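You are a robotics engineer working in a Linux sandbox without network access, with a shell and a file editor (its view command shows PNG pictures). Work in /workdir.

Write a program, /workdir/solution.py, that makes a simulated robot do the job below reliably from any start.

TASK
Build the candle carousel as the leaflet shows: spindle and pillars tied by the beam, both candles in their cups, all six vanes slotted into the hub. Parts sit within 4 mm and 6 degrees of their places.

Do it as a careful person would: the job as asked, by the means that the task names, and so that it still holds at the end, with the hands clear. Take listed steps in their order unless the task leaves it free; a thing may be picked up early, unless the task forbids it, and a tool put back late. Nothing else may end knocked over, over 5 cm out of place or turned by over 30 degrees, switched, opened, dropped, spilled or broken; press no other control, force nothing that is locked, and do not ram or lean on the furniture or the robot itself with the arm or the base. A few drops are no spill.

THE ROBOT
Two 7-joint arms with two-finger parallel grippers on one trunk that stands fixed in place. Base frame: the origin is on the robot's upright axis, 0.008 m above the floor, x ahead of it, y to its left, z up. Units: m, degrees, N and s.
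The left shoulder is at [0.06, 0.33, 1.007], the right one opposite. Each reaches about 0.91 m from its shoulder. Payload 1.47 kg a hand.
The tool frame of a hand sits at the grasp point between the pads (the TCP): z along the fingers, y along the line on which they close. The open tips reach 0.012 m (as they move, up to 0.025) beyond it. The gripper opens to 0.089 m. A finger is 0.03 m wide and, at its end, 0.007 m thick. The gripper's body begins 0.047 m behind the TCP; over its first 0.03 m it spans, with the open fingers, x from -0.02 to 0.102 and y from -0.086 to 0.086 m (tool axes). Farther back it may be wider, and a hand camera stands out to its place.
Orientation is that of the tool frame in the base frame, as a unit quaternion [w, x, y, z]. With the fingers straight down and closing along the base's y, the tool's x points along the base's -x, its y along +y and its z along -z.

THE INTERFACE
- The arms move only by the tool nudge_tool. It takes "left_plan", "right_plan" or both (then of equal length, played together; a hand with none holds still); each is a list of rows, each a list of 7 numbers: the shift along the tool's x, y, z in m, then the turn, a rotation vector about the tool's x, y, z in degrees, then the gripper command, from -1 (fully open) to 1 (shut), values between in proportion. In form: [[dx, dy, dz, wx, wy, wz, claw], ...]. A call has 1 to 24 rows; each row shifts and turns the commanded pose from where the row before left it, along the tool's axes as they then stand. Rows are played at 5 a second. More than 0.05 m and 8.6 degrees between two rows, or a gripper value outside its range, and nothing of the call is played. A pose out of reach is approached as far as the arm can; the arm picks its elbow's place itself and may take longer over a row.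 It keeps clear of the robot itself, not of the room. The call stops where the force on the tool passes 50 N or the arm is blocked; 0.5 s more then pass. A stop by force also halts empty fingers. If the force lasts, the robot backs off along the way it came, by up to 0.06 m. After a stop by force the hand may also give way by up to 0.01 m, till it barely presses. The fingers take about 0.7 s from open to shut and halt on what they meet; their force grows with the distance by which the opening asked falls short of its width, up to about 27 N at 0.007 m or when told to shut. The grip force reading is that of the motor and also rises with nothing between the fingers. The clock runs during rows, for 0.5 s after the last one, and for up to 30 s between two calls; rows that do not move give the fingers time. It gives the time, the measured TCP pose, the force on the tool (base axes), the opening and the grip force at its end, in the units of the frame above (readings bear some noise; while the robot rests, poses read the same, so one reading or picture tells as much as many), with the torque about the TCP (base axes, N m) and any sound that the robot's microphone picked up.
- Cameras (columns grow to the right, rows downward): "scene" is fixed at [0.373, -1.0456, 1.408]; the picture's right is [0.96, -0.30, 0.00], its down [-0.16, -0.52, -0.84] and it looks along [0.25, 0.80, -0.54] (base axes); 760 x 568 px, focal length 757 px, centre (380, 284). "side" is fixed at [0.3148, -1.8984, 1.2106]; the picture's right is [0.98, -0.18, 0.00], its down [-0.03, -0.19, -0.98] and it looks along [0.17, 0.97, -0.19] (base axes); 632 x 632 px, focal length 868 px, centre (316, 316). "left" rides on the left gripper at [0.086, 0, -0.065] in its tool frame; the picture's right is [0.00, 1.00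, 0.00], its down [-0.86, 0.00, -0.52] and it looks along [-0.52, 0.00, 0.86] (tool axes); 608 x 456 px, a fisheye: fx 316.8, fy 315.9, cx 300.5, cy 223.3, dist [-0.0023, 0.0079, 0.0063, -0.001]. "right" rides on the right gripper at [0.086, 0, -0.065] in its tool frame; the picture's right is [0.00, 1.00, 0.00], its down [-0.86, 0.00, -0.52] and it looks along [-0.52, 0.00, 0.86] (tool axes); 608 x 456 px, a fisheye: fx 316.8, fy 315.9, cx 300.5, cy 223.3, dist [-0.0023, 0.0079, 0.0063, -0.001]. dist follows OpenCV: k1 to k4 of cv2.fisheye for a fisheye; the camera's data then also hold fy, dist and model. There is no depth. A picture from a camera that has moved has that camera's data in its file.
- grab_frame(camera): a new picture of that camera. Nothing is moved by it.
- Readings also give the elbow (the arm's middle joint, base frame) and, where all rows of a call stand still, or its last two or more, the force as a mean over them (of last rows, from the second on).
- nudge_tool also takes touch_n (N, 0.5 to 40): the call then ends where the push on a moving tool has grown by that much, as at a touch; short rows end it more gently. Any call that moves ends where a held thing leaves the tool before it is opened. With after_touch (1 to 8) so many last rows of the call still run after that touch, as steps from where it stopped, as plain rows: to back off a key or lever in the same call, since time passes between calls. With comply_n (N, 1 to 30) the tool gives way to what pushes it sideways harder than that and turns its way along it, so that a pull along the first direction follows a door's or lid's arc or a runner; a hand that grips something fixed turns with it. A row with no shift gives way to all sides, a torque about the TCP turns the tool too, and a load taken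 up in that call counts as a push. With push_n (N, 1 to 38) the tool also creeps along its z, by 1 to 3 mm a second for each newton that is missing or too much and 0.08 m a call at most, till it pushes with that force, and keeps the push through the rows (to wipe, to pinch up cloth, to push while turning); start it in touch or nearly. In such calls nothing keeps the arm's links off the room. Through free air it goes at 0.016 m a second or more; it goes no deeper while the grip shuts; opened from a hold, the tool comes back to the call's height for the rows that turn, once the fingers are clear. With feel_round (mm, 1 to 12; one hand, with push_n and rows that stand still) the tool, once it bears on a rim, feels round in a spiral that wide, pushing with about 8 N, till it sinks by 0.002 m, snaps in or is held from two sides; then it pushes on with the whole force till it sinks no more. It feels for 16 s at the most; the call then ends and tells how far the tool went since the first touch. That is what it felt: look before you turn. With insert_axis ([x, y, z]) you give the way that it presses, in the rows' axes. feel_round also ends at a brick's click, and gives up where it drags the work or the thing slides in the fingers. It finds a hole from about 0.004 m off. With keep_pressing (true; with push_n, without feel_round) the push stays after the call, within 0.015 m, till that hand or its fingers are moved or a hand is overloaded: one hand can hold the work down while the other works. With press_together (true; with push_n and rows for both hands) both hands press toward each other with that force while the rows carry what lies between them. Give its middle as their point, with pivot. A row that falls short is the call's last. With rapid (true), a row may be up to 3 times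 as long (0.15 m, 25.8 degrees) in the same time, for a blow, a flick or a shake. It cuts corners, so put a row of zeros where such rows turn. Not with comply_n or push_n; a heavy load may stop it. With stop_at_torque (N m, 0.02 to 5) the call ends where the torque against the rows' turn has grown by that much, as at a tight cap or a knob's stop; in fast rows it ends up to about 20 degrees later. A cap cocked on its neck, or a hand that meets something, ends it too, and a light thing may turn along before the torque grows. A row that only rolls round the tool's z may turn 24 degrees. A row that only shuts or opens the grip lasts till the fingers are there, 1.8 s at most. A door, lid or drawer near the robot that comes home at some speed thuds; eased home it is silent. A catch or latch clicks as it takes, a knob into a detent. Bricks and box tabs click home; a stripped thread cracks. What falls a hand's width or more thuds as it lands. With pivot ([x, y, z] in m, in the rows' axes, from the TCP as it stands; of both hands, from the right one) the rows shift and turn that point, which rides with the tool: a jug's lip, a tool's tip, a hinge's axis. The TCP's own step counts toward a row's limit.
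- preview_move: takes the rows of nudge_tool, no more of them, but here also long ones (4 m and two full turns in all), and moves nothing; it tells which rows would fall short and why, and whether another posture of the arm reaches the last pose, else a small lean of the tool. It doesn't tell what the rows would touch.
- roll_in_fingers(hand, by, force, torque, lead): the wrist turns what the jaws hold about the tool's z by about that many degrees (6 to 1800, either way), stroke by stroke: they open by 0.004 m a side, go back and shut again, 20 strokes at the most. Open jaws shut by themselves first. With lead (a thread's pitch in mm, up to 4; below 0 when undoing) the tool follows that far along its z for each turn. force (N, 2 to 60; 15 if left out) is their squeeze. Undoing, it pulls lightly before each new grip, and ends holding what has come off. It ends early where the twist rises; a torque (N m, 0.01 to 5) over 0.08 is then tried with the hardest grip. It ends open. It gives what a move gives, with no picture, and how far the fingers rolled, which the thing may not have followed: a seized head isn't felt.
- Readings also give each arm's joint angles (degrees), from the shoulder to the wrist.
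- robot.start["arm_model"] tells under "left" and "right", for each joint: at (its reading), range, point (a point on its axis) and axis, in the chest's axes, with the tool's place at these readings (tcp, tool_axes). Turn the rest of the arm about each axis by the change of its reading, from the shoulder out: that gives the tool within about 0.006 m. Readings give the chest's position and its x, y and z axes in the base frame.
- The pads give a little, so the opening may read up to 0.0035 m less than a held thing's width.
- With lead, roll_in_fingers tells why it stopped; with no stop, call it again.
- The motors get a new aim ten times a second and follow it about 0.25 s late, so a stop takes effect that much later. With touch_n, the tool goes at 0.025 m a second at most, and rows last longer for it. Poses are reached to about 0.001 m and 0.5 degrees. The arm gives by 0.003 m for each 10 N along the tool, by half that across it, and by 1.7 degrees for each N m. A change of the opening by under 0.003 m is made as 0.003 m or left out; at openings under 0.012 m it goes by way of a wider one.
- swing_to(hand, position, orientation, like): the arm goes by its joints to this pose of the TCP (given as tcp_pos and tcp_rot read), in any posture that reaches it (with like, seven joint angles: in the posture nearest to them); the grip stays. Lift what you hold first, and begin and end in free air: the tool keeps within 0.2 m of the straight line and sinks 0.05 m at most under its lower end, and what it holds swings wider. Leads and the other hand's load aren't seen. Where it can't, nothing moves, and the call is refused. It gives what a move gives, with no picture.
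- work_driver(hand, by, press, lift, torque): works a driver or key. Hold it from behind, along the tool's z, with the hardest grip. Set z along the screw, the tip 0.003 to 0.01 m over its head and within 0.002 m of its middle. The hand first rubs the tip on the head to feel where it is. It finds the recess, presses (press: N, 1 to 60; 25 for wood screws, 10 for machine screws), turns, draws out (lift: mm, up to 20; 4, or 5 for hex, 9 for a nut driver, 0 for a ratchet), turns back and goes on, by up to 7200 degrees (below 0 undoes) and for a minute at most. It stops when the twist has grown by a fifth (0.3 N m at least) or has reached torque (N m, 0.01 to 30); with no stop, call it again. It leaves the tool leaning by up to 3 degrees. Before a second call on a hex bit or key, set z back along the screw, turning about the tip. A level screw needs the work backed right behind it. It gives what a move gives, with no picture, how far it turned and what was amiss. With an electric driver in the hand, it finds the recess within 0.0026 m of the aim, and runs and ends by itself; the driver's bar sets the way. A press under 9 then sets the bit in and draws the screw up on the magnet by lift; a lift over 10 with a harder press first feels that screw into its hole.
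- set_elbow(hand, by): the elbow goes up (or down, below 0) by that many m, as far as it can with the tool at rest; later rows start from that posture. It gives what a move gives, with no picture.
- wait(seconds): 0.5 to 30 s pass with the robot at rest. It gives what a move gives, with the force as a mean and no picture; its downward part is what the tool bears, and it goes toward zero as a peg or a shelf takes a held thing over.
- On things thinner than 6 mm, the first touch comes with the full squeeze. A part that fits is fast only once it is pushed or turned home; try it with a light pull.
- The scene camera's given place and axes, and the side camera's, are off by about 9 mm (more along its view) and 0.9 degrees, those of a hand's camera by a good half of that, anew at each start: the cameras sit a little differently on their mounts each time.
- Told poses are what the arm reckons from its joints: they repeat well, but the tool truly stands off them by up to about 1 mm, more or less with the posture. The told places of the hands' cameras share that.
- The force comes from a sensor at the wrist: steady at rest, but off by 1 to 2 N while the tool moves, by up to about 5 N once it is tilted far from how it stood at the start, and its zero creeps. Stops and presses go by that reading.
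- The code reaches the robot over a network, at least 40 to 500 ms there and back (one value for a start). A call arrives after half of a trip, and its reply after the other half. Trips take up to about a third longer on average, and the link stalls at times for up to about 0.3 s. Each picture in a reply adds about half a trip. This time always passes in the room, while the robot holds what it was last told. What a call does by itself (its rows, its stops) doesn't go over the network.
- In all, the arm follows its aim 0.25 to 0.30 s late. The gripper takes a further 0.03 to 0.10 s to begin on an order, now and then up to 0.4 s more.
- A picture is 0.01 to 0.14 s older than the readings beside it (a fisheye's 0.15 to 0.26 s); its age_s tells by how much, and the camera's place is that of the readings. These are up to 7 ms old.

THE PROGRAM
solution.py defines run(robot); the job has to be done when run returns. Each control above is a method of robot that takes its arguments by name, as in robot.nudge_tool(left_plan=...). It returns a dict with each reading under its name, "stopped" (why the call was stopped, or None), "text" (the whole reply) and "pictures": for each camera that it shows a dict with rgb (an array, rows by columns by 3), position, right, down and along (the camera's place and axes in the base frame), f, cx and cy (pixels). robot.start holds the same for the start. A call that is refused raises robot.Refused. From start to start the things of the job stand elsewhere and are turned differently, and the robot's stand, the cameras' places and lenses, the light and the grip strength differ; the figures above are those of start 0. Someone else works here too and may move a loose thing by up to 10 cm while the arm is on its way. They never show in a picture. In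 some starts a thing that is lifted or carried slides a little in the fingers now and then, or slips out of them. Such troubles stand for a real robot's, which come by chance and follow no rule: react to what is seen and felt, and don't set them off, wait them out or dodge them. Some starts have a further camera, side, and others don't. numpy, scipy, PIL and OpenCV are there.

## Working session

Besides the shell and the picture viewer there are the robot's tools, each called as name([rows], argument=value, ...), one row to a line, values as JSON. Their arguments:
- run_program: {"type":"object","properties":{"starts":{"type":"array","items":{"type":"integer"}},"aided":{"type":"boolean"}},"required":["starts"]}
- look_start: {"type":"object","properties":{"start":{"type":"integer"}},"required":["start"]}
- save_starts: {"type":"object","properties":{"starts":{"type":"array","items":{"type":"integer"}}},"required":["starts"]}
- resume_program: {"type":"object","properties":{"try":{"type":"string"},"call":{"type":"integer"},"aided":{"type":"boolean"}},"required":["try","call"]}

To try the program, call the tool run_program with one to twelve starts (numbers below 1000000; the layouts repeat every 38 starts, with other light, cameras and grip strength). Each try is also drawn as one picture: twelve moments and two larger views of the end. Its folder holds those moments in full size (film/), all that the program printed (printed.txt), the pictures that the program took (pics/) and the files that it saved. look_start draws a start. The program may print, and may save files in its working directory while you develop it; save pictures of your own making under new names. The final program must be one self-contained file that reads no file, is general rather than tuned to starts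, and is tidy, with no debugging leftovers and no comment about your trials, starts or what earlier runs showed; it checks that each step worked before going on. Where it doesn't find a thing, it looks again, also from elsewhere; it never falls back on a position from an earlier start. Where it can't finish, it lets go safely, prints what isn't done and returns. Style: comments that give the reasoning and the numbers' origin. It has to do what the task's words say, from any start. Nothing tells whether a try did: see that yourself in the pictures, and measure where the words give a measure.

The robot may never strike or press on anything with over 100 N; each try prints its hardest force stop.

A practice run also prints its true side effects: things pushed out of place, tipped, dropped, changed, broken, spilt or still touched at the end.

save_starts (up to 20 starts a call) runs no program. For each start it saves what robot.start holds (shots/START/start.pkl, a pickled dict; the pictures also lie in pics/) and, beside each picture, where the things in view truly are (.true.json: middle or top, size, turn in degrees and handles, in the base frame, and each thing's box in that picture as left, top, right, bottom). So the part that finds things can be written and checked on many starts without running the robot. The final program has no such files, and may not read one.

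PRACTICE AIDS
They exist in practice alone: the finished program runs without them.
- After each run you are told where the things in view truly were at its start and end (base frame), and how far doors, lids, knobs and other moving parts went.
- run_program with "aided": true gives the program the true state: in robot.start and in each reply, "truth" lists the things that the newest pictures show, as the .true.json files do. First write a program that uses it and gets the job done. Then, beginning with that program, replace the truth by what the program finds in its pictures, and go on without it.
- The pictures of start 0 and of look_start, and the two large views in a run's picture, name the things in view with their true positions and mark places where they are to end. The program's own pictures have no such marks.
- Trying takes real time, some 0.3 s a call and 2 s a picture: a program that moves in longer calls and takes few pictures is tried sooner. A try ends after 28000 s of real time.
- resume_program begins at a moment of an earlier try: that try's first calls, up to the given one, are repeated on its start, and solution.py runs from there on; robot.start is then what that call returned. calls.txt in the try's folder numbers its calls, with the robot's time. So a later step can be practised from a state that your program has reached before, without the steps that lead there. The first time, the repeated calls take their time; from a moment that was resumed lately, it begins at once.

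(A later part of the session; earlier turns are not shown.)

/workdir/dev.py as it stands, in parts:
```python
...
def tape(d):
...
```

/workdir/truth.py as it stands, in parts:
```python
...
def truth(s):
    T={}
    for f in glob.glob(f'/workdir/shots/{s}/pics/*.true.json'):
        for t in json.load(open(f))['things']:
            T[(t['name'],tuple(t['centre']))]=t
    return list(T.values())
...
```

```bash
cd /workdir && grep -vE 'cand ' runs/017_start3/log.txt | cut -c1-220 | head -120; ls runs/017_start3
```

```text
[24 601s] base [564.91  42.15 731.75] 0.35 1613 [ 0.57  4.28  7.58  0.14  0.49 -0.38] [ 0.9  -2.73  3.7   0.03 -0.37 -0.45]
[24 601s] seat? hub 0.96 [-0.26 -0.11  0.03  0.07 -0.12  0.  ]
[24 601s] seat? vane 0.04 [ 0.3  -0.13 -0.23  0.67 -0.76 -2.3 ]
[24 601s] seat? vane 0.04 [-0.18 -0.06  1.14  1.11 -1.24 -2.96]
[24 601s] seat? vane 0.03 [ 0.2   0.6  -0.12 -0.65  1.25 -0.  ]
[24 601s] seat? vane 0.02 [-0.09 -0.36  0.73 -0.67 -0.66 -3.51]
[24 601s] seat? vane 0.01 [-0.21 -0.41 -0.78  0.15 -2.62 -1.91]
[24 601s] seat? vane 0.0 [ 0.04  0.21 -0.26 -0.31 -2.05  0.34]
[24 601s] seat? beam 0.9 [-0.03 -0.19  0.04  0.6   0.13  0.12]
[24 601s] seat? pillar 0.9 [ 0.4  -0.34  0.37  0.01 -0.29  0.  ]
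[24 601s] seat? pillar 0.88 [ 0.17 -0.16 -0.25 -0.04 -0.14 -0.  ]
[24 601s] seat? spindle 0.93 [-0.23 -0.19  1.38  0.09  0.25 -0.  ]
[24 601s] seat? candle 0.93 [ 0.25 -0.46 -0.03 -0.2  -0.16 -0.  ]
[24 601s] seat? candle 0.93 [-0.47  0.22 -0.19  0.07 -0.29  0.  ]
[24 601s] SURVEY 6 [('ba', 565, 42, 752), ('hu+', 565, 42, 947), ('be+', 565, 42, 913), ('pi+', 574, -25, 836), ('pi+', 557, 110, 836), ('sp+', 565, 42, 853), ('ca+', 636, 51, 788), ('ca+', 494, 33, 788), ('le', 855, -14
[24 601s] PLAN vane right 0.73 42 [ 24.  29.   3. 150.  40. -45.  -3.] True [ 37.   3.   0. 132.   6.   3.  -6.]
[28 633s] pre-grasp vane 0.94 44 [ 0.37  0.15  0.02  0.    0.   -0.02]
[30 638s] gap 12.0 [-0.3 -0.1  0.1]
[31 640s] lifted 12.0 [-0.1 -0.1 -0.1]
[32 640s] REFUSED swing_to it found no way there; nothing moved
[36 648s] watch 3.53 [ 79.7  138.04  13.94] [ 6. 34. -0. 75. 48. 97. 60.]
[39 653s] watch 5.11 [-79.7  138.04  13.94] [  2.  -1.   1. 133.  95.  64.  95.]
[45 660s]   measured hub ['0.91 120', '0.60 110', '0.94 92'] [-0.33  0.13  0.3  -0.14 -0.13  0.1 ] [0.28 0.28 0.17]
[45 660s]   measured vane ['0.91 53', '0.94 75', '0.75 21'] [-0.26 -0.15 -0.37 -0.04 -0.27 -0.06] [0.07 0.08 0.12]
[45 660s]   errors [-0.1 -0.2  0.   0.1 -0.2 -0. ] [-0.2 -0.5  0.1  0.1 -0.2  0. ] [-0.1  0.   0.2  0.   0.  -0. ]
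[45 660s]   shares ba 0.86/62 hu 0.83/322 be 0.91/155 pi 0.93/80 pi 0.74/24 sp 0.88/53 ca 0.73/8 ca 0.67/6
[45 660s] correction [-0.49  0.29  0.96  0.13  0.5  -0.16]
[47 666s] peck [0. 0.] left -1.0 of 11.8 True [ 0.23 -0.06] [0.1 0.3 1.3]
[52 670s]   measured hub ['0.76 105', '0.94 95'] [-0.12  0.88  0.35 -2.49  1.14 -0.08] [0.33 0.3  0.23]
[52 670s]   measured vane ['0.76 56', '0.91 51'] [ 0.01 -0.14  0.61  0.3   3.48 -0.09] [0.13 0.14 0.17]
[52 670s]   errors [-0.2 -0.3  0.2  0.2 -0.2 -0. ] [ 0.2 -0.1 -0.  -0.  -0.  -0. ]
[52 670s]   shares ba 0.67/79 hu 0.86/200 be 0.86/126 pi 0.83/32 pi 0.73/41 sp 0.93/53 ca 0.00/0 ca 0.00/0
[52 670s] PLACED vane [12.82 22.29 15.73] [-0.14  0.05 -0.37  0.11  2.85  0.06]
[52 670s] PLAN vane left 0.9 35 [ 59.  63.  -1.  62. -47.  38.  81.] True [ 17.   6.   0. 115.  40.  49. -90.]
[58 701s] pre-grasp vane 0.91 50 [ 0.06  0.52  0.12  0.02 -0.   -0.47]
[60 706s] gap 12.0 [0.2 0.  0.1]
[61 709s] lifted 12.0 [ 0.2  0.1 -0.4]
[65 719s] watch 4.09 [  76.5  -132.51   46.78] [  7.  24.   0. 103.  71.  87. -42.]
[68 724s] watch 5.22 [-140.88 -140.88   17.43] [   9.   11.   -1.  141.  -56.  -59. -109.]
[74 737s]   measured hub ['0.95 127', '0.52 113', '0.95 77'] [ 0.03  0.68  0.36 -2.47  1.04  0.07] [0.25 0.25 0.16]
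[74 737s]   measured vane ['0.88 53', '0.63 81', '0.73 23'] [-0.42 -0.06 -0.12  0.13  0.16 -0.3 ] [0.08 0.07 0.13]
[74 737s]   errors [ 0.5 -0.1 -0.  -0.1 -0.1  0.1] [ 0.4  0.6 -0.3  0.1 -0.1  0.1] [-0.1  0.1 -0.   0.2 -0.  -0. ]
[74 737s]   shares ba 0.83/193 hu 0.81/317 be 0.90/138 pi 0.88/94 pi 0.88/65 sp 0.90/85 ca 0.94/94 ca 0.67/9 va 0.84/194
[74 737s] correction [ 0.54 -0.24  0.15 -0.07 -0.22  0.63]
[76 741s] peck [0. 0.] left 10.3 of 11.8 True [ 0.49 -0.58] [-0.2  0.4  0.5]
[78 745s] peck [0.7 0. ] left 10.5 of 11.8 True [ 0.7  -0.04] [0.1 0.1 1. ]
[80 748s] peck [-0.7  0. ] left 10.2 of 11.8 True [ 0.59 -0.18] [ 0.  -0.3  0.9]
[82 753s] peck [0.  0.7] left -0.7 of 11.8 True [ 0.12 -0.31] [0.  0.1 0.8]
[87 757s]   measured hub ['0.92 82', '0.50 102'] [ 0.74 -0.25  0.38  1.11  2.86 -0.26] [0.29 0.31 0.21]
[87 757s]   measured vane ['0.93 55', '0.66 65'] [-0.33  0.17  0.45 -0.63  2.57  0.81] [0.15 0.13 0.19]
[87 757s]   errors [ 0.4 -0.  -0.   0.1 -0.   0. ] [ 0.5  0.7  0.   0.1 -0.   0.1]
[87 757s]   shares ba 0.75/131 hu 0.70/184 be 0.88/102 pi 0.83/56 pi 0.71/18 sp 0.90/70 ca 0.96/65 ca 0.67/9 va 0.86/125
[87 757s] PLACED vane [ 12.95 -22.43  15.83] [ 0.05  0.   -0.27 -0.56  2.92  0.27]
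[87 757s] TURN right 0.4 35 -50 0.5
[92 779s]   measured hub ['0.94 82'] [0.53 0.01 0.1  1.43 2.56 0.2 ] [0.38 0.38 0.32]
[92 779s]   errors [-0.1  0.4  0.1  0.  -0.  -0. ]
[92 779s]   shares ba 0.56/88 hu 0.94/82 be 0.80/46 pi 0.29/4 pi 0.62/23 sp 0.88/21 ca 0.00/0 ca 0.50/3 va 0.92/50 va 0.86/73
[92 779s] pre-grasp vane 0.92 50 [ 0.02  0.49 -0.11 -0.04 -0.02 -0.32]
[97 789s]   measured hub ['0.96 80'] [ 0.01 -0.76 -0.08  0.04  3.69  3.83] [0.4  0.38 0.33]
[97 789s]   errors [ 0.1  0.5 -0.   0.1  0.   0.1]
[97 789s]   shares ba 0.71/72 hu 0.96/80 be 0.79/63 pi 0.57/18 pi 0.00/0 sp 0.86/18 ca 0.00/0 ca 0.00/0 va 0.93/54 va 0.93/73
[97 789s] PLAN vane right 0.88 35 [  4.  21.   4. 157.  21. -36.  -3.] True [  22.   28.   -0.   82.   33.   73. -100.]
[101 812s] pre-grasp vane 0.91 55 [-0.27  0.44  0.08  0.02 -0.   -0.31]
[103 817s] gap 12.0 [-0.6 -0.1 -0.1]
[104 819s] lifted 12.0 [-0.3 -0.3 -0.4]
[108 828s] watch 4.19 [-69.28 120.    80.  ] [  8.   9.  -1. 153. -50. -57.  55.]
[112 835s] watch 6.08 [124.52 215.68  21.79] [-6. 29. -0. 89. 61. 88.  8.]
[118 850s]   measured hub ['0.96 98', '0.88 99', '0.88 66'] [ 0.39 -1.01  0.09 -0.4   3.19 -0.01] [0.21 0.23 0.15]
[118 850s]   measured vane ['0.66 47', '0.92 84', '0.69 23'] [ 0.12 -0.07 -0.67  0.23 -0.    0.18] [0.11 0.08 0.16]
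[118 850s]   errors [-0.3 -0.1  0.3  0.   0.1  0. ] [ 0.2 -0.2 -0.5 -0.  -0.1 -0. ] [ 0.2 -0.2  0.2 -0.1 -0.1  0.1]
[118 850s]   shares ba 0.77/311 hu 0.93/263 be 0.96/110 pi 0.93/85 pi 0.90/96 sp 0.89/111 ca 0.87/68 ca 0.93/70 va 0.94/204 va 0.96/198
[118 850s] correction [ 0.19  0.2   0.38  0.17  0.39 -0.01]
[120 856s] peck [0. 0.] left -0.9 of 11.8 True [0.52 0.44] [-0.2 -0.2  1.1]
[125 860s]   measured hub ['0.81 91', '0.93 70'] [ 0.34  0.69 -0.02 -0.47  0.18 -0.38] [0.25 0.29 0.17]
[125 860s]   measured vane ['0.93 65', '0.82 53'] [ 0.36 -0.36  0.81 -0.63  3.41  0.3 ] [0.16 0.13 0.21]
[125 860s]   errors [ 0.5 -0.3 -0.4 -0.  -0.1 -0.1] [ 0.3 -0.3  0.2 -0.1 -0.2  0. ]
[125 860s]   shares ba 0.73/208 hu 0.88/161 be 0.86/84 pi 0.90/59 pi 0.89/69 sp 0.83/100 ca 0.80/52 ca 0.93/37 va 0.92/147 va 0.48/116
[125 860s] PLACED vane [-25.98  -0.28  16.04] [ 0.13  0.28 -0.06 -0.85  2.92  0.3 ]
[125 860s] PLAN vane right 1.18 42 [ 39.  35.   2. 134.  63. -40. -15.] True [ 36.   3.   1. 127.  49.  12. -59.]
[130 883s] pre-grasp vane 0.91 44 [-0.35  0.31  0.01 -0.   -0.    0.05]
[132 888s] gap 12.0 [-0.5 -0.5  0.1]
[133 890s] lifted 12.0 [-0.4 -0.6 -0.1]
[135 893s] REFUSED swing_to it found no way there; nothing moved
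[136 893s] REFUSED swing_to it found no way there; nothing moved
[139 896s] REFUSED swing_to it found no way there; nothing moved
[142 901s] watch 3.53 [ 79.7  138.04  13.94] [ 6. 34. -0. 74. 48. 97. 60.]
[145 905s] watch 4.94 [-112.71  112.71   13.94] [  -1.   13.   -1.  139.  -66.  -63. -108.]
[151 914s]   measured hub ['0.81 95', '0.50 75', '0.84 64'] [-0.12  0.68  0.08 -0.2   0.14  0.4 ] [0.26 0.28 0.17]
[151 914s]   measured vane ['0.85 36', '0.88 80', '0.83 21'] [-0.18  0.15 -0.38  0.05 -0.43 -0.06] [0.08 0.08 0.13]
[151 914s]   errors [ 0.1  0.1  0.1 -0.1 -0.1 -0. ] [ 0.  -0.4  0.1  0.1 -0.2  0. ] [-0.1  0.1  0.1 -0.  -0.   0.1]
[151 914s]   shares ba 0.83/62 hu 0.73/234 be 0.85/107 pi 0.91/42 pi 0.84/35 sp 0.56/68 ca 0.94/61 ca 0.77/10 va 0.78/166 va 0.48/187 va 0.90/194
[151 914s] correction [ 0.27  0.2   0.86 -0.09  0.06  0.44]
[153 920s] peck [0. 0.] left -1.3 of 11.8 True [0.06 0.23] [-0.1 -0.1  0.9]
[158 924s]   measured hub ['0.46 79', '0.88 71'] [-0.65  0.44  0.25 -2.78 -1.18 -0.73] [0.31 0.3  0.23]
[158 924s]   measured vane ['0.74 35', '0.91 50'] [-0.06  0.33 -0.49 -0.32  1.81 -0.1 ] [0.14 0.15 0.23]
[158 924s]   errors [ 0.  -0.4  0.2  0.2 -0.2  0.1] [ 0.3  0.   0.   0.  -0.1  0.1]
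[158 924s]   shares ba 0.62/78 hu 0.67/150 be 0.84/100 pi 0.81/24 pi 0.63/48 sp 0.93/58 ca 0.87/44 ca 0.69/10 va 0.85/113 va 0.60/113 va 0.90/143
[158 924s] PLACED vane [-12.99  22.04  14.35] [-0.27  0.23 -1.75 -0.17  1.9  -0.57]
[158 924s] TURN left 0.55 35 85 1
[164 943s]   measured hub ['0.93 66'] [-0.07 -0.12  0.11 -3.4  -0.82  0.31] [0.39 0.38 0.33]
[164 943s]   errors [-0.3 -0.1  0.   0.2  0.  -0. ]
[164 943s]   shares ba 0.73/74 hu 0.93/66 be 0.85/44 pi 0.00/0 pi 0.00/0 sp 0.85/17 ca 0.73/8 ca 0.57/4 va 0.95/73 va 0.95/73 va 0.95/75 va 0.92/50
[164 943s] pre-grasp vane 0.92 50 [ 0.79  0.87  0.09 -0.06 -0.02 -0.36]
[169 954s]   measured hub ['0.29 55'] [ 2.16  1.22 -0.   -2.81  0.69 -6.35] [0.47 0.46 0.37]
[169 954s]   errors [ 0.1 -1.1 -0.2 -0.2 -0.  -0.3]
[169 954s]   shares ba 0.66/100 hu 0.29/55 be 0.52/49 pi 0.00/0 pi 0.00/0 sp 0.84/16 ca 0.89/25 ca 0.75/9 va 0.25/73 va 0.19/74 va 0.38/75 va 0.55/41
[169 954s] MISHAP the hub is not where it was
[192 991s] base [564.97  42.16 731.82] 0.64 531 [ 0.57  4.28  7.58  0.14  0.49 -0.38] [ 0.9  -2.73  3.7   0.03 -0.37 -0.45]
[192 991s] seat? hub 0.39 [ 3.13  2.46 -0.82 -1.3   3.63  0.04]
[192 991s] seat? beam 0.41 [-5.53 -1.02 -6.01 -0.22  0.3  -1.09]
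[192 991s] seat? pillar 0.84 [-0.13  0.01 -1.33 -0.48 -2.76 -0.01]
[192 991s] seat? pillar 0.69 [ 0.01  0.33 -0.1  -1.14 -2.56 -0.03]
[192 991s] seat? spindle 0.9 [ 0.42  0.16  1.7  -1.61 -3.25 -0.05]
[192 991s] seat? candle 0.92 [ 0.12  0.02  0.41 -0.09  0.38  0.  ]
[192 991s] seat? candle 0.85 [-0.08 -0.2  -0.72  0.07 -0.23  0.  ]
[192 991s] SURVEY 6 [('ba', 565, 42, 752), ('hu', 561, 44, 946), ('be', 567, 37, 907), ('pi+', 556, 105, 834), ('pi+', 573, -29, 836), ('sp+', 563, 37, 853), ('ca+', 494, 33, 789), ('ca+', 636, 52, 787), ('le', 887, -346
[206 1028s] base [564.72  42.31 731.83] 0.55 1167 [ 0.57  4.28  7.58  0.14  0.49 -0.38] [ 0.9  -2.73  3.7   0.03 -0.37 -0.45]
[206 1028s] seat? hub 0.45 [-0.82  1.14 -5.44 -3.91  5.35  0.18]
[206 1028s] seat? beam 0.69 [-7.76  2.8   0.5  -0.48  0.21 -0.89]
[206 1028s] seat? pillar 0.84 [ 0.31 -0.29 -1.26 -0.62 -3.02 -0.02]
calls.txt
film
film.png
log.txt
pics
printed.txt
snap028.jpg
snap045.jpg
snap052.jpg
snap058.jpg
snap074.jpg
snap087.jpg
snap092.jpg
snap097.jpg
snap101.jpg
snap118.jpg
snap125.jpg
snap130.jpg
snap151.jpg
snap158.jpg
snap164.jpg
snap169.jpg
snap251.jpg
snap326.jpg
solution.py
tape.pkl
zoom028.jpg
zoom045.jpg
zoom052.jpg
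zoom058.jpg
zoom074.jpg
zoom087.jpg
zoom092.jpg
zoom097.jpg
zoom101.jpg
zoom118.jpg
zoom125.jpg
zoom130.jpg
zoom151.jpg
zoom158.jpg
zoom164.jpg
zoom169.jpg
zoom251.jpg
zoom326.jpg
```

```bash
cd /workdir && cat > tp.py <<'E'
import sys,pickle,numpy as np
np.set_printoptions(precision=2,suppress=True,linewidth=200)
f=open('runs/'+sys.argv[1]+'/tape.pkl','rb'); pickle.load(f); i=0
while True:
    try: n,k,r=pickle.load(f)
    except EOFError: break
    i+=1
    if int(sys.argv[2])<=i<=int(sys.argv[3]):
        if isinstance(r,str): print(i,n,r); continue
        h=k.get('hand') or k.get('camera') or ('left' if 'left_plan' in k else 'right')
        print(i,n,h,len(k.get(h+'_plan',[])),{a:b for a,b in k.items() if a[-2:]=='_n'},r['t'],(r['stopped'] or '')[:50],np.array(r[h+'_tcp_pos'])*1e3,r[h+'_ft_force'],round(r[h+'_finger_gap']*1e3,1),np.array(r[h+'_joint angles']).round().astype(int).tolist(),r.get('sound') or '')
        if len(sys.argv)>4 and n=='grab_frame':
            print('    ',[(t['name'].split()[-1],(np.array(t['centre'])*1e3).round(1).tolist(),t['yaw'],t.get('tilt')) for t in r.get('truth') or [] if any(w in t['name'] for w in sys.argv[4].split(','))])
E
python tp.py 017_start3 90 97 beam,hub; python tp.py 017_start3 156 171 beam,hub
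```

```text
90 swing_to right 0 {} 777.5  [ 499.5   -0.5 1019. ] [-0.3, -0.2, 0.1] 17.6 [36, -8, 1, 134, -8, 15, 5] 
91 wait right 0 {} 778.6  [ 499.7   -0.6 1018.8] [-0.2, -0.3, 0.1] 17.6 [36, -7, 1, 134, -8, 15, 5] 
156 wait right 0 {} 924.2  [ 513.1  -19.8 1015.5] [-0.4, -0.4, 0.1] 18.0 [38, -7, -3, 133, 39, 16, -51] Traceback (most recent call last):
  File "/workdir/tp.py", line 11, in <module>
    print(i,n,h,len(k.get(h+'_plan',[])),{a:b for a,b in k.items() if a[-2:]=='_n'},r['t'],(r['stopped'] or '')[:50],np.array(r[h+'_tcp_pos'])*1e3,r[h+'_ft_force'],round(r[h+'_finger_gap']*1e3,1),np.array(r[h+'_joint angles']).round().astype(int).tolist(),r.get('sound') or '')
                                                                                    ~^^^^^
KeyError: 't'
Traceback (most recent call last):
  File "/workdir/tp.py", line 11, in <module>
    print(i,n,h,len(k.get(h+'_plan',[])),{a:b for a,b in k.items() if a[-2:]=='_n'},r['t'],(r['stopped'] or '')[:50],np.array(r[h+'_tcp_pos'])*1e3,r[h+'_ft_force'],round(r[h+'_finger_gap']*1e3,1),np.array(r[h+'_joint angles']).round().astype(int).tolist(),r.get('sound') or '')
                                                                                    ~^^^^^
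KeyError: 't'
```

View /workdir/runs/017_start3/snap169.jpg

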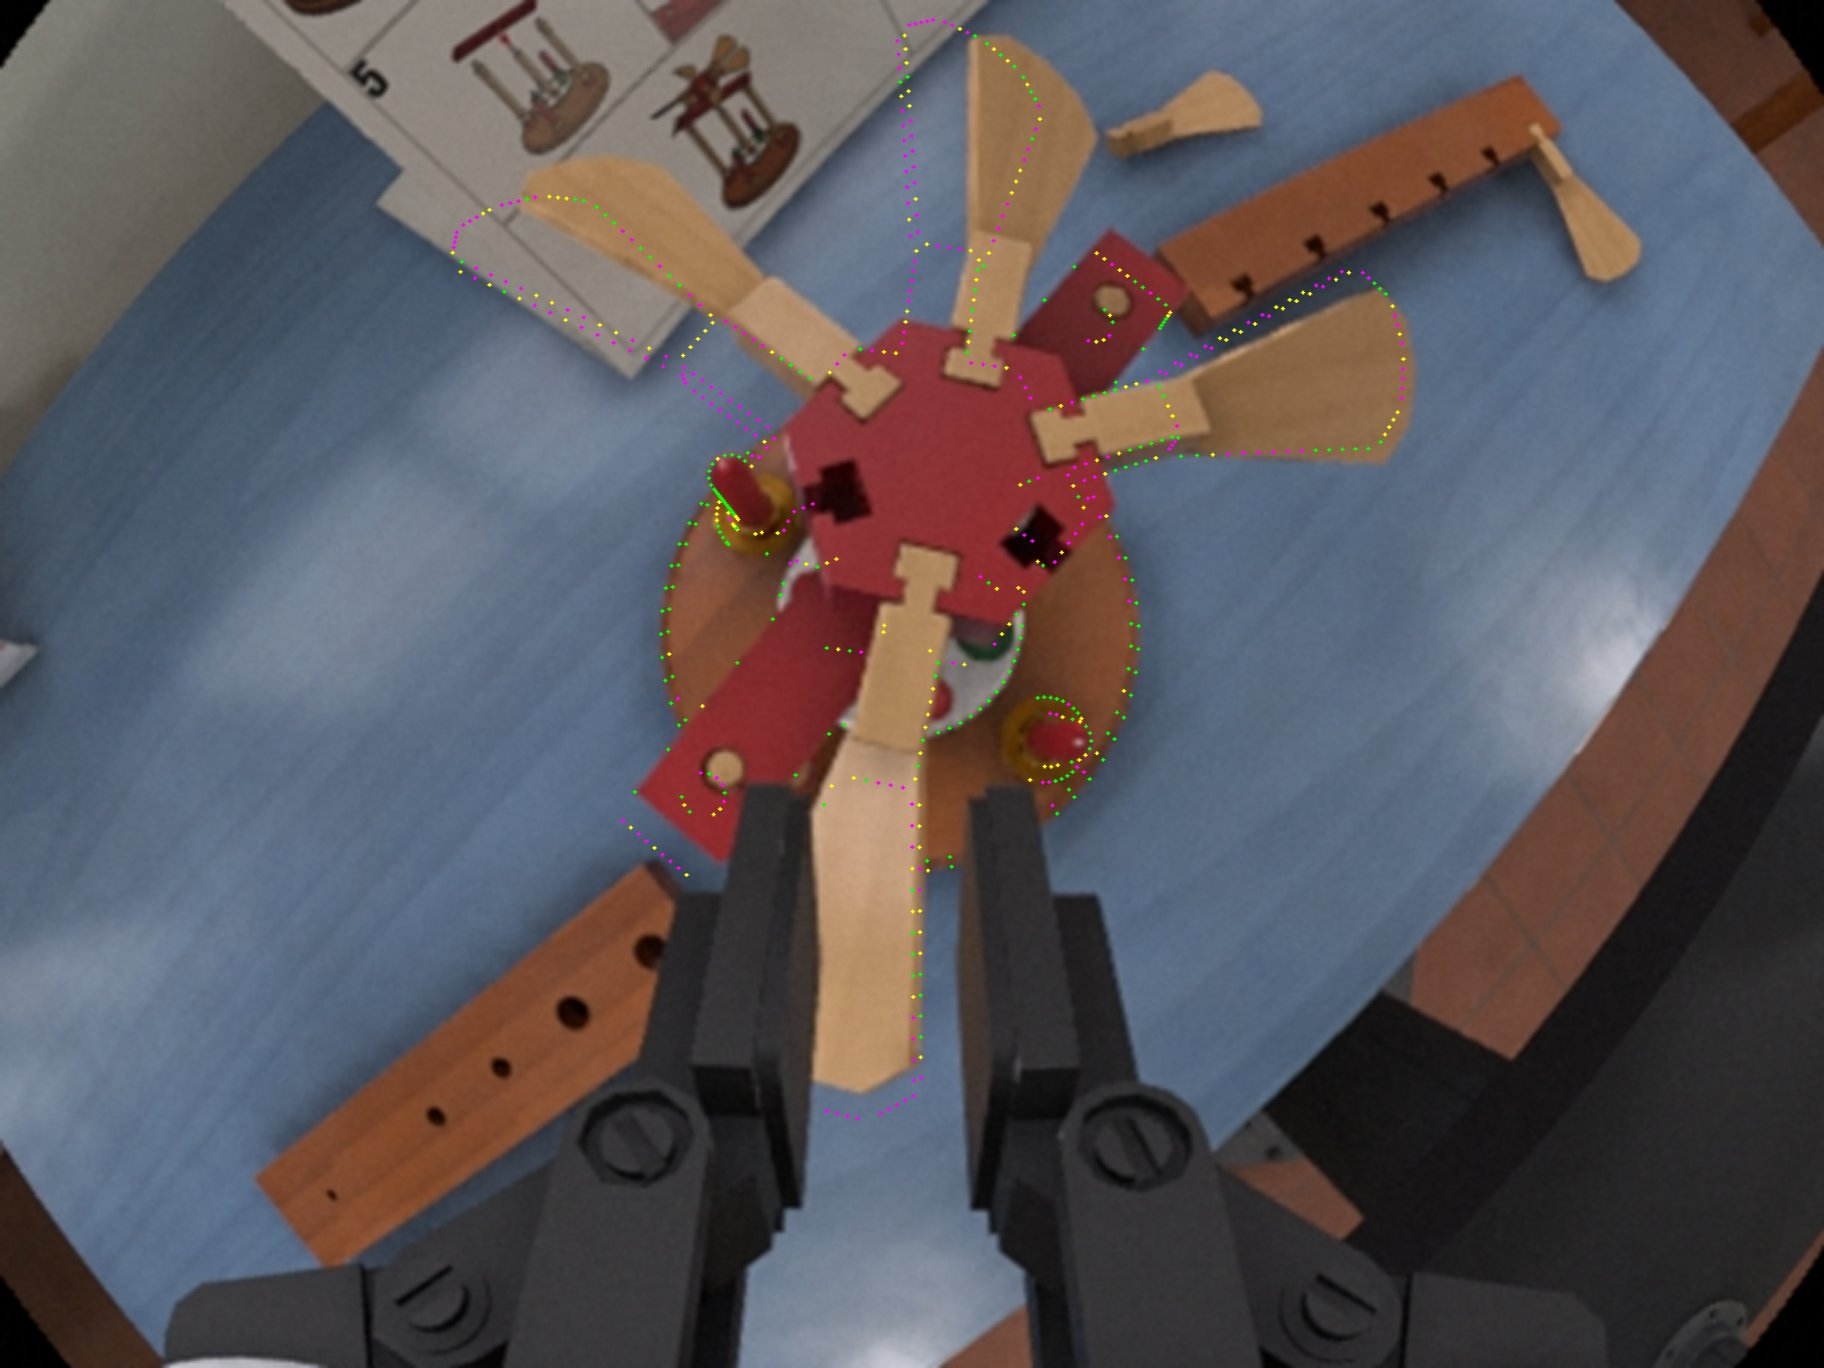

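```bash
cd /workdir && cat > tp.py <<'E'
import sys,pickle,numpy as np
np.set_printoptions(precision=2,suppress=True,linewidth=200)
f=open('runs/'+sys.argv[1]+'/tape.pkl','rb'); pickle.load(f); i=0
while True:
    try: n,k,r=pickle.load(f)
    except EOFError: break
    i+=1
    if int(sys.argv[2])<=i<=int(sys.argv[3]):
        if isinstance(r,str): print(i,n,r); continue
        h=k.get('hand') or k.get('camera') or ('left' if 'left_plan' in k else 'right')
        if n not in('grab_frame','wait') and len(sys.argv)<6: print(i,n[:5],h,len(k.get(h+'_plan',[])),{a:b for a,b in k.items() if a[-2:]=='_n'} or '',r['t'],(r['stopped'] or '')[:50],np.array(r[h+'_tcp_pos'])*1e3,r[h+'_ft_force'],round(r[h+'_finger_gap']*1e3,1),np.array(r[h+'_joint angles']).round().astype(int).tolist(),r.get('sound') or '')
        if len(sys.argv)>4 and n=='grab_frame':
            print(i,'  ',*[(t['name'].split()[-1],*(np.array(t['centre'])*1e3).round(1).tolist(),t['yaw'],t.get('tilt')) for t in r.get('truth') or [] if any(w in t['name'].split()[-1] for w in sys.argv[4].split(','))])
E
python tp.py 017_start3 90 97 beam,hub; python tp.py 017_start3 156 171 beam,hub;  python tp.py 017_start3 1 171 beam,hub,spindle q | uniq -f1 | tail -32
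```

```text
90 swing right 0  777.5  [ 499.5   -0.5 1019. ] [-0.3, -0.2, 0.1] 17.6 [36, -8, 1, 134, -8, 15, 5] 
92    ('beam', 565.0, 42.0, 913.0, 97.0, 0) ('hub', 564.0, 43.0, 947.0, 97.0, 3)
93 nudge right 14 {'touch_n': 4} 782.8  [528.6  18.  976. ] [-0.5, -0.5, 0.4] 17.6 [35, 3, 1, 130, -11, 9, 8] 
94 nudge right 14  786.2  [522.5  55.3 976.1] [-0.2, -0.4, 0.1] 17.6 [51, 15, 0, 104, -46, 53, 89] 
95 nudge right 6  788.1  [ 489.9   64.  1018.7] [-0.4, -0.2, -0.1] 17.6 [53, 11, 2, 104, -43, 60, 87] 
97    ('beam', 565.0, 42.0, 913.0, 97.0, 0) ('hub', 566.0, 43.0, 947.0, 51.0, 3)
157    ('beam', 565.0, 42.0, 913.0, 97.0, 0) ('hub', 564.0, 41.0, 947.0, 50.0, 3)
158    ('beam', 565.0, 42.0, 913.0, 97.0, 0) ('hub', 564.0, 41.0, 947.0, 50.0, 3)
159 swing right 0  934.7  [ 389.8 -390.2 1147.3] [-0.4, -0.9, 0.1] 18.0 [-13, -42, 0, 130, 4, 73, -14] 
160 nudge left 1  936.2  [ 525.1  114.2 1019.3] [0.0, 0.1, -0.2] 17.2 [-1, 13, -1, 140, -66, -63, -108] 
161 swing left 0  939.6  [ 793.1  339.4 1180.9] [0.3, -0.1, -0.3] 17.2 [-2, 22, 5, 75, -19, 39, -94] 
162 swing left 0  941.7  [ 609.6   96.9 1023.5] [0.6, -0.1, -0.5] 17.2 [10, 39, 2, 56, 30, 100, -117] 
164    ('beam', 565.0, 42.0, 913.0, 97.0, 0) ('hub', 564.0, 41.0, 947.0, 50.0, 3)
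165 nudge left 14 {'touch_n': 4} 947.0  [590.3  73.4 978.6] [0.4, 0.0, -0.1] 17.2 [12, 35, 2, 70, 30, 91, -120] 
166 nudge left 19  951.5  [535.1  69.9 978.3] [0.4, -0.1, -0.4] 17.2 [22, -4, 6, 133, 28, 20, -41] 
167 nudge left 6  953.4  [ 512.9   92.1 1022.8] [0.3, -0.3, -0.7] 17.2 [20, -13, 6, 135, 25, 28, -38] 
169    ('beam', 563.0, 34.0, 913.0, 97.0, 1) ('hub', 562.0, 31.0, 947.0, 123.0, 6)
170 swing left 0  957.9  [ 390.9  389.8 1146.9] [0.2, 0.0, -0.4] 17.2 [-13, -42, 0, 129, 5, 73, -14] 
171 nudge left 1  960.3  [ 390.2  390.1 1147. ] [0.3, 0.3, -0.3] 88.8 [-13, -42, 0, 129, 5, 73, -14] 
7    ('spindle', 565.0, 42.0, 852.0, -23.0, 0) ('beam', 565.0, 42.0, 913.0, 97.0, 0) ('hub', 566.0, 42.0, 947.0, 97.0, 0)
32 swing_to it found no way there; nothing moved
39    ('spindle', 565.0, 42.0, 852.0, -23.0, 0) ('beam', 565.0, 42.0, 913.0, 97.0, 0) ('hub', 566.0, 42.0, 947.0, 97.0, 0)
51    ('spindle', 565.0, 42.0, 852.0, -23.0, 0) ('beam', 565.0, 42.0, 913.0, 97.0, 0) ('hub', 565.0, 41.0, 947.0, 97.0, 3)
86    ('spindle', 565.0, 42.0, 852.0, -23.0, 0) ('beam', 565.0, 42.0, 913.0, 97.0, 0) ('hub', 564.0, 43.0, 947.0, 97.0, 3)
97    ('spindle', 565.0, 43.0, 852.0, -29.0, 1) ('beam', 565.0, 42.0, 913.0, 97.0, 0) ('hub', 566.0, 43.0, 947.0, 51.0, 3)
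124    ('spindle', 565.0, 42.0, 852.0, -29.0, 0) ('beam', 565.0, 42.0, 913.0, 97.0, 0) ('hub', 564.0, 42.0, 947.0, 51.0, 0)
135 swing_to it found no way there; nothing moved
145    ('spindle', 565.0, 42.0, 852.0, -29.0, 0) ('beam', 565.0, 42.0, 913.0, 97.0, 0) ('hub', 564.0, 42.0, 947.0, 51.0, 0)
157    ('spindle', 565.0, 42.0, 852.0, -29.0, 0) ('beam', 565.0, 42.0, 913.0, 97.0, 0) ('hub', 564.0, 41.0, 947.0, 50.0, 3)
169    ('spindle', 564.0, 37.0, 852.0, -26.0, 3) ('beam', 563.0, 34.0, 913.0, 97.0, 1) ('hub', 562.0, 31.0, 947.0, 123.0, 6)
```

```bash
cd /workdir && python - <<'E'
import cv2,numpy as np,glob
ims=[]
for s in (2,4,5,7,9,11):
    im=cv2.imread(glob.glob(f'shots/{s}/pics/*scene.png')[0])[60:540,60:740]; cv2.putText(im,str(s),(10,30),0,1,(0,255,255),2); ims.append(im)
cv2.imwrite('v/a.png',np.vstack([np.hstack(ims[:3]),np.hstack(ims[3:])]))
from truth import truth
import collections
print(collections.Counter(t['name'] for s in range(38) for t in truth(s)))
E
```

```text
Counter({'carousel vane': 228, 'carousel pillar': 76, 'carousel candle': 76, 'carousel base': 38, 'carousel spindle': 38, 'carousel beam': 38, 'carousel hub': 38, 'vane rail': 26, 'carousel parts block': 21, 'candle carousel leaflet': 2})
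```

View /workdir/v/a.png

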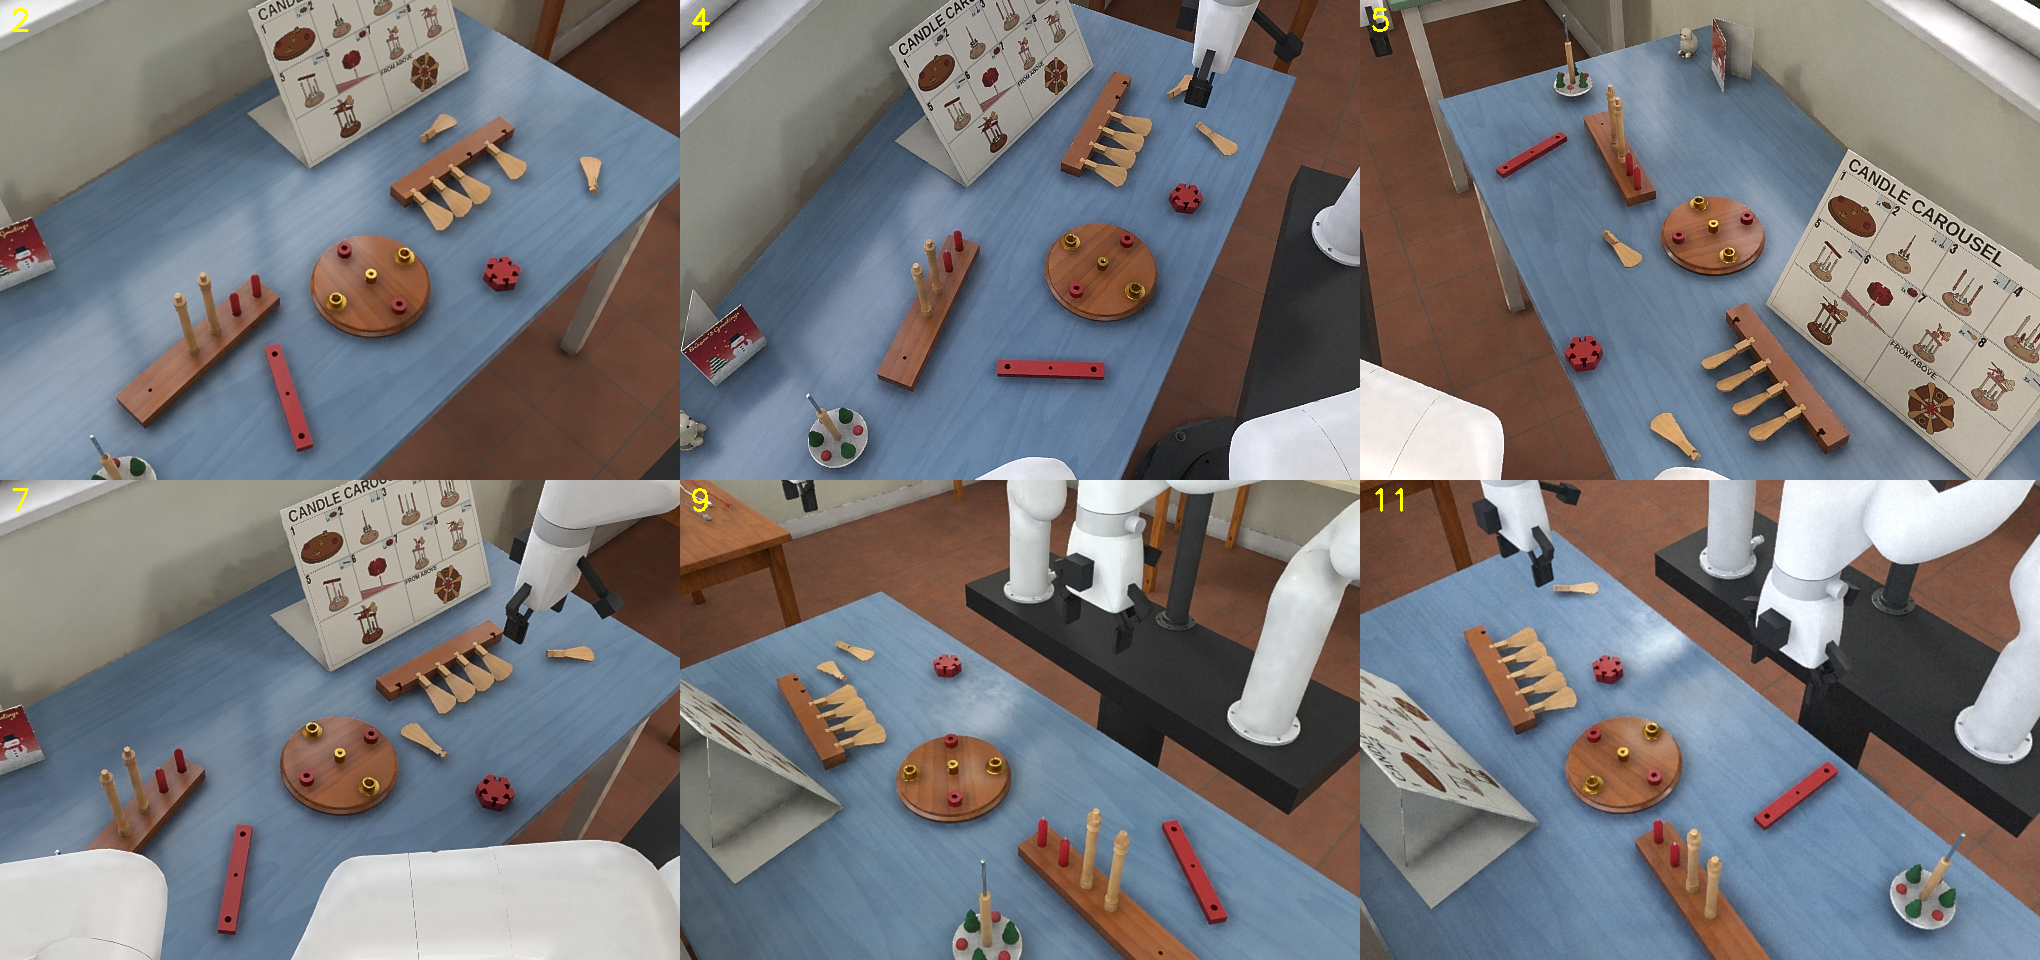

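```bash
cd /workdir && cat t13.py; for d in runs/017_start3 runs/014_start11 runs/014_start8; do echo $d; grep 'cand leaflet' $d/log.txt | awk '{k=$1; c[k]++; if ($6>0.42) print}' | cut -c1-90 | head -24; done
```

```text
import dev
from dev import *
dev.log=lambda *a:print(*a) if a[0] in('base','SURVEY','seat?') else None
for d in sys.argv[1:]:
    st,calls=tape(d); R=types.SimpleNamespace(start=st); J=Job(R); V=[]
    for n,k,rep in calls[:24]:
        if n=='wait': R.wait=lambda seconds,rep=rep:rep
        if n=='grab_frame': R.grab_frame=lambda camera:fill(rep); V+=J.look(*[a for a in J.arms if a.name==k['camera']])
    t0=time.time(); J.read_survey(V); print(len(J.things),time.time()-t0)
runs/017_start3
[24 601s] cand leaflet 0.38 0.61 218 [ 0.85 -0.15  0.73] [ 0. -0.  1.]
[24 601s] cand leaflet 0.35 0.57 218 [ 0.85 -0.15  0.73] [ 0. -0.  1.]
[24 601s] cand leaflet 0.35 0.52 203 [ 0.87 -0.24  0.73] [0. 0. 1.]
[24 601s] cand leaflet 0.31 0.52 194 [ 0.87 -0.27  0.73] [ 0. -0.  1.]
[24 601s] cand leaflet 0.3 0.52 203 [ 0.87 -0.24  0.73] [0. 0. 1.]
[24 601s] cand leaflet 0.27 0.55 175 [ 0.89 -0.37  0.73] [ 0. -0.  1.]
[24 601s] cand leaflet 0.27 0.54 131 [ 1.   -0.39  0.73] [-0. -0.  1.]
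[24 601s] cand leaflet 0.27 0.56 168 [ 0.89 -0.35  0.73] [ 0. -0.  1.]
[24 601s] cand leaflet 0.23 0.52 191 [ 0.91 -0.22  0.73] [ 0. -0.  1.]
[24 601s] cand leaflet 0.23 0.48 111 [ 1.02 -0.38  0.73] [-0.  0.  1.]
[24 601s] cand leaflet 0.23 0.62 92 [ 1.01 -0.31  0.73] [-0.  0.  1.]
[24 601s] cand leaflet 0.22 0.48 178 [ 0.93 -0.19  0.73] [ 0. -0.  1.]
[24 601s] cand leaflet 0.22 0.5 226 [ 0.84 -0.08  0.73] [-0.  0.  1.]
[24 601s] cand leaflet 0.21 0.55 149 [ 0.99 -0.22  0.73] [ 0. -0.  1.]
[24 601s] cand leaflet 0.21 0.58 162 [ 0.98 -0.18  0.73] [-0. -0.  1.]
[24 601s] cand leaflet 0.21 0.5 150 [ 0.99 -0.22  0.73] [0. 0. 1.]
[192 991s] cand leaflet 0.32 0.55 116 [ 0.88 -0.28  0.73] [0. 0. 1.]
[192 991s] cand leaflet 0.31 0.58 114 [ 0.88 -0.3   0.73] [ 0. -0.  1.]
[192 991s] cand leaflet 0.28 0.47 124 [ 0.87 -0.22  0.73] [ 0. -0.  1.]
[192 991s] cand leaflet 0.28 0.54 120 [ 0.85 -0.14  0.73] [0. 0. 1.]
[192 991s] cand leaflet 0.27 0.58 112 [ 0.89 -0.35  0.73] [-0. -0.  1.]
[192 991s] cand leaflet 0.27 0.44 123 [ 0.87 -0.23  0.73] [ 0. -0.  1.]
[192 991s] cand leaflet 0.27 0.63 110 [ 0.89 -0.35  0.73] [ 0. -0.  1.]
[192 991s] cand leaflet 0.26 0.48 96 [ 1.01 -0.04  0.73] [ 0. -0.  1.]
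runs/014_start11
[24 41s] cand leaflet 0.37 0.67 201 [ 0.87 -0.24  0.74] [0. 0. 1.]
[24 41s] cand leaflet 0.36 0.68 201 [ 0.87 -0.24  0.74] [0. 0. 1.]
[24 41s] cand leaflet 0.35 0.68 201 [ 0.87 -0.24  0.74] [0. 0. 1.]
[24 41s] cand leaflet 0.34 0.67 201 [ 0.87 -0.24  0.74] [0. 0. 1.]
[24 41s] cand leaflet 0.34 0.59 173 [ 0.88 -0.37  0.74] [ 0. -0.  1.]
[24 41s] cand leaflet 0.33 0.56 173 [ 0.88 -0.36  0.74] [ 0. -0.  1.]
[24 41s] cand leaflet 0.31 0.43 91 [ 1.01 -0.5   0.74] [0. 0. 1.]
[24 41s] cand leaflet 0.31 0.58 180 [ 0.87 -0.33  0.74] [0. 0. 1.]
[24 41s] cand leaflet 0.3 0.45 219 [ 0.85 -0.1   0.74] [0. 0. 1.]
[260 586s] cand leaflet 0.39 0.65 122 [ 0.87 -0.24  0.74] [0. 0. 1.]
[260 586s] cand leaflet 0.36 0.64 122 [ 0.87 -0.24  0.74] [0. 0. 1.]
[260 586s] cand leaflet 0.35 0.57 112 [ 0.88 -0.37  0.74] [ 0. -0.  1.]
[260 586s] cand leaflet 0.34 0.59 114 [ 0.88 -0.36  0.74] [ 0. -0.  1.]
[260 586s] cand leaflet 0.31 0.58 122 [ 0.86 -0.23  0.74] [ 0. -0.  1.]
[260 586s] cand leaflet 0.31 0.64 116 [ 0.87 -0.31  0.74] [ 0. -0.  1.]
[260 586s] cand leaflet 0.3 0.48 60 [ 1.01 -0.4   0.74] [ 0. -0.  1.]
[260 586s] cand leaflet 0.29 0.45 128 [ 0.85 -0.12  0.74] [0. 0. 1.]
[260 586s] cand leaflet 0.29 0.57 112 [ 0.88 -0.37  0.74] [ 0. -0.  1.]
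[260 586s] cand leaflet 0.29 0.66 116 [ 0.87 -0.31  0.74] [ 0. -0.  1.]
[260 586s] cand leaflet 0.27 0.48 59 [ 1.01 -0.41  0.74] [0. 0. 1.]
[260 586s] cand leaflet 0.26 0.62 65 [ 1.   -0.32  0.74] [-0. -0.  1.]
[260 586s] cand leaflet 0.26 0.56 85 [ 0.98 -0.11  0.74] [-0.  0.  1.]
[260 586s] cand leaflet 0.25 0.47 94 [ 0.93 -0.3   0.74] [0. 0. 1.]
[260 586s] cand leaflet 0.24 0.45 85 [ 0.98 -0.1   0.74] [-0.  0.  1.]
runs/014_start8
[24 38s] cand leaflet 0.37 0.56 199 [ 0.85 -0.16  0.74] [0. 0. 1.]
[24 38s] cand leaflet 0.37 0.57 199 [ 0.85 -0.16  0.74] [0. 0. 1.]
[24 38s] cand leaflet 0.36 0.43 188 [ 0.87 -0.28  0.74] [ 0. -0.  1.]
[24 38s] cand leaflet 0.34 0.44 200 [ 0.87 -0.24  0.74] [ 0. -0.  1.]
[24 38s] cand leaflet 0.31 0.45 189 [ 0.87 -0.28  0.74] [ 0. -0.  1.]
[24 38s] cand leaflet 0.23 0.43 172 [ 0.89 -0.36  0.74] [ 0. -0.  1.]
[272 562s] cand leaflet 0.39 0.57 127 [ 0.85 -0.15  0.74] [0. 0. 1.]
[272 562s] cand leaflet 0.36 0.56 123 [ 0.85 -0.15  0.74] [ 0. -0.  1.]
[272 562s] cand leaflet 0.34 0.53 122 [ 0.85 -0.15  0.74] [0. 0. 1.]
```

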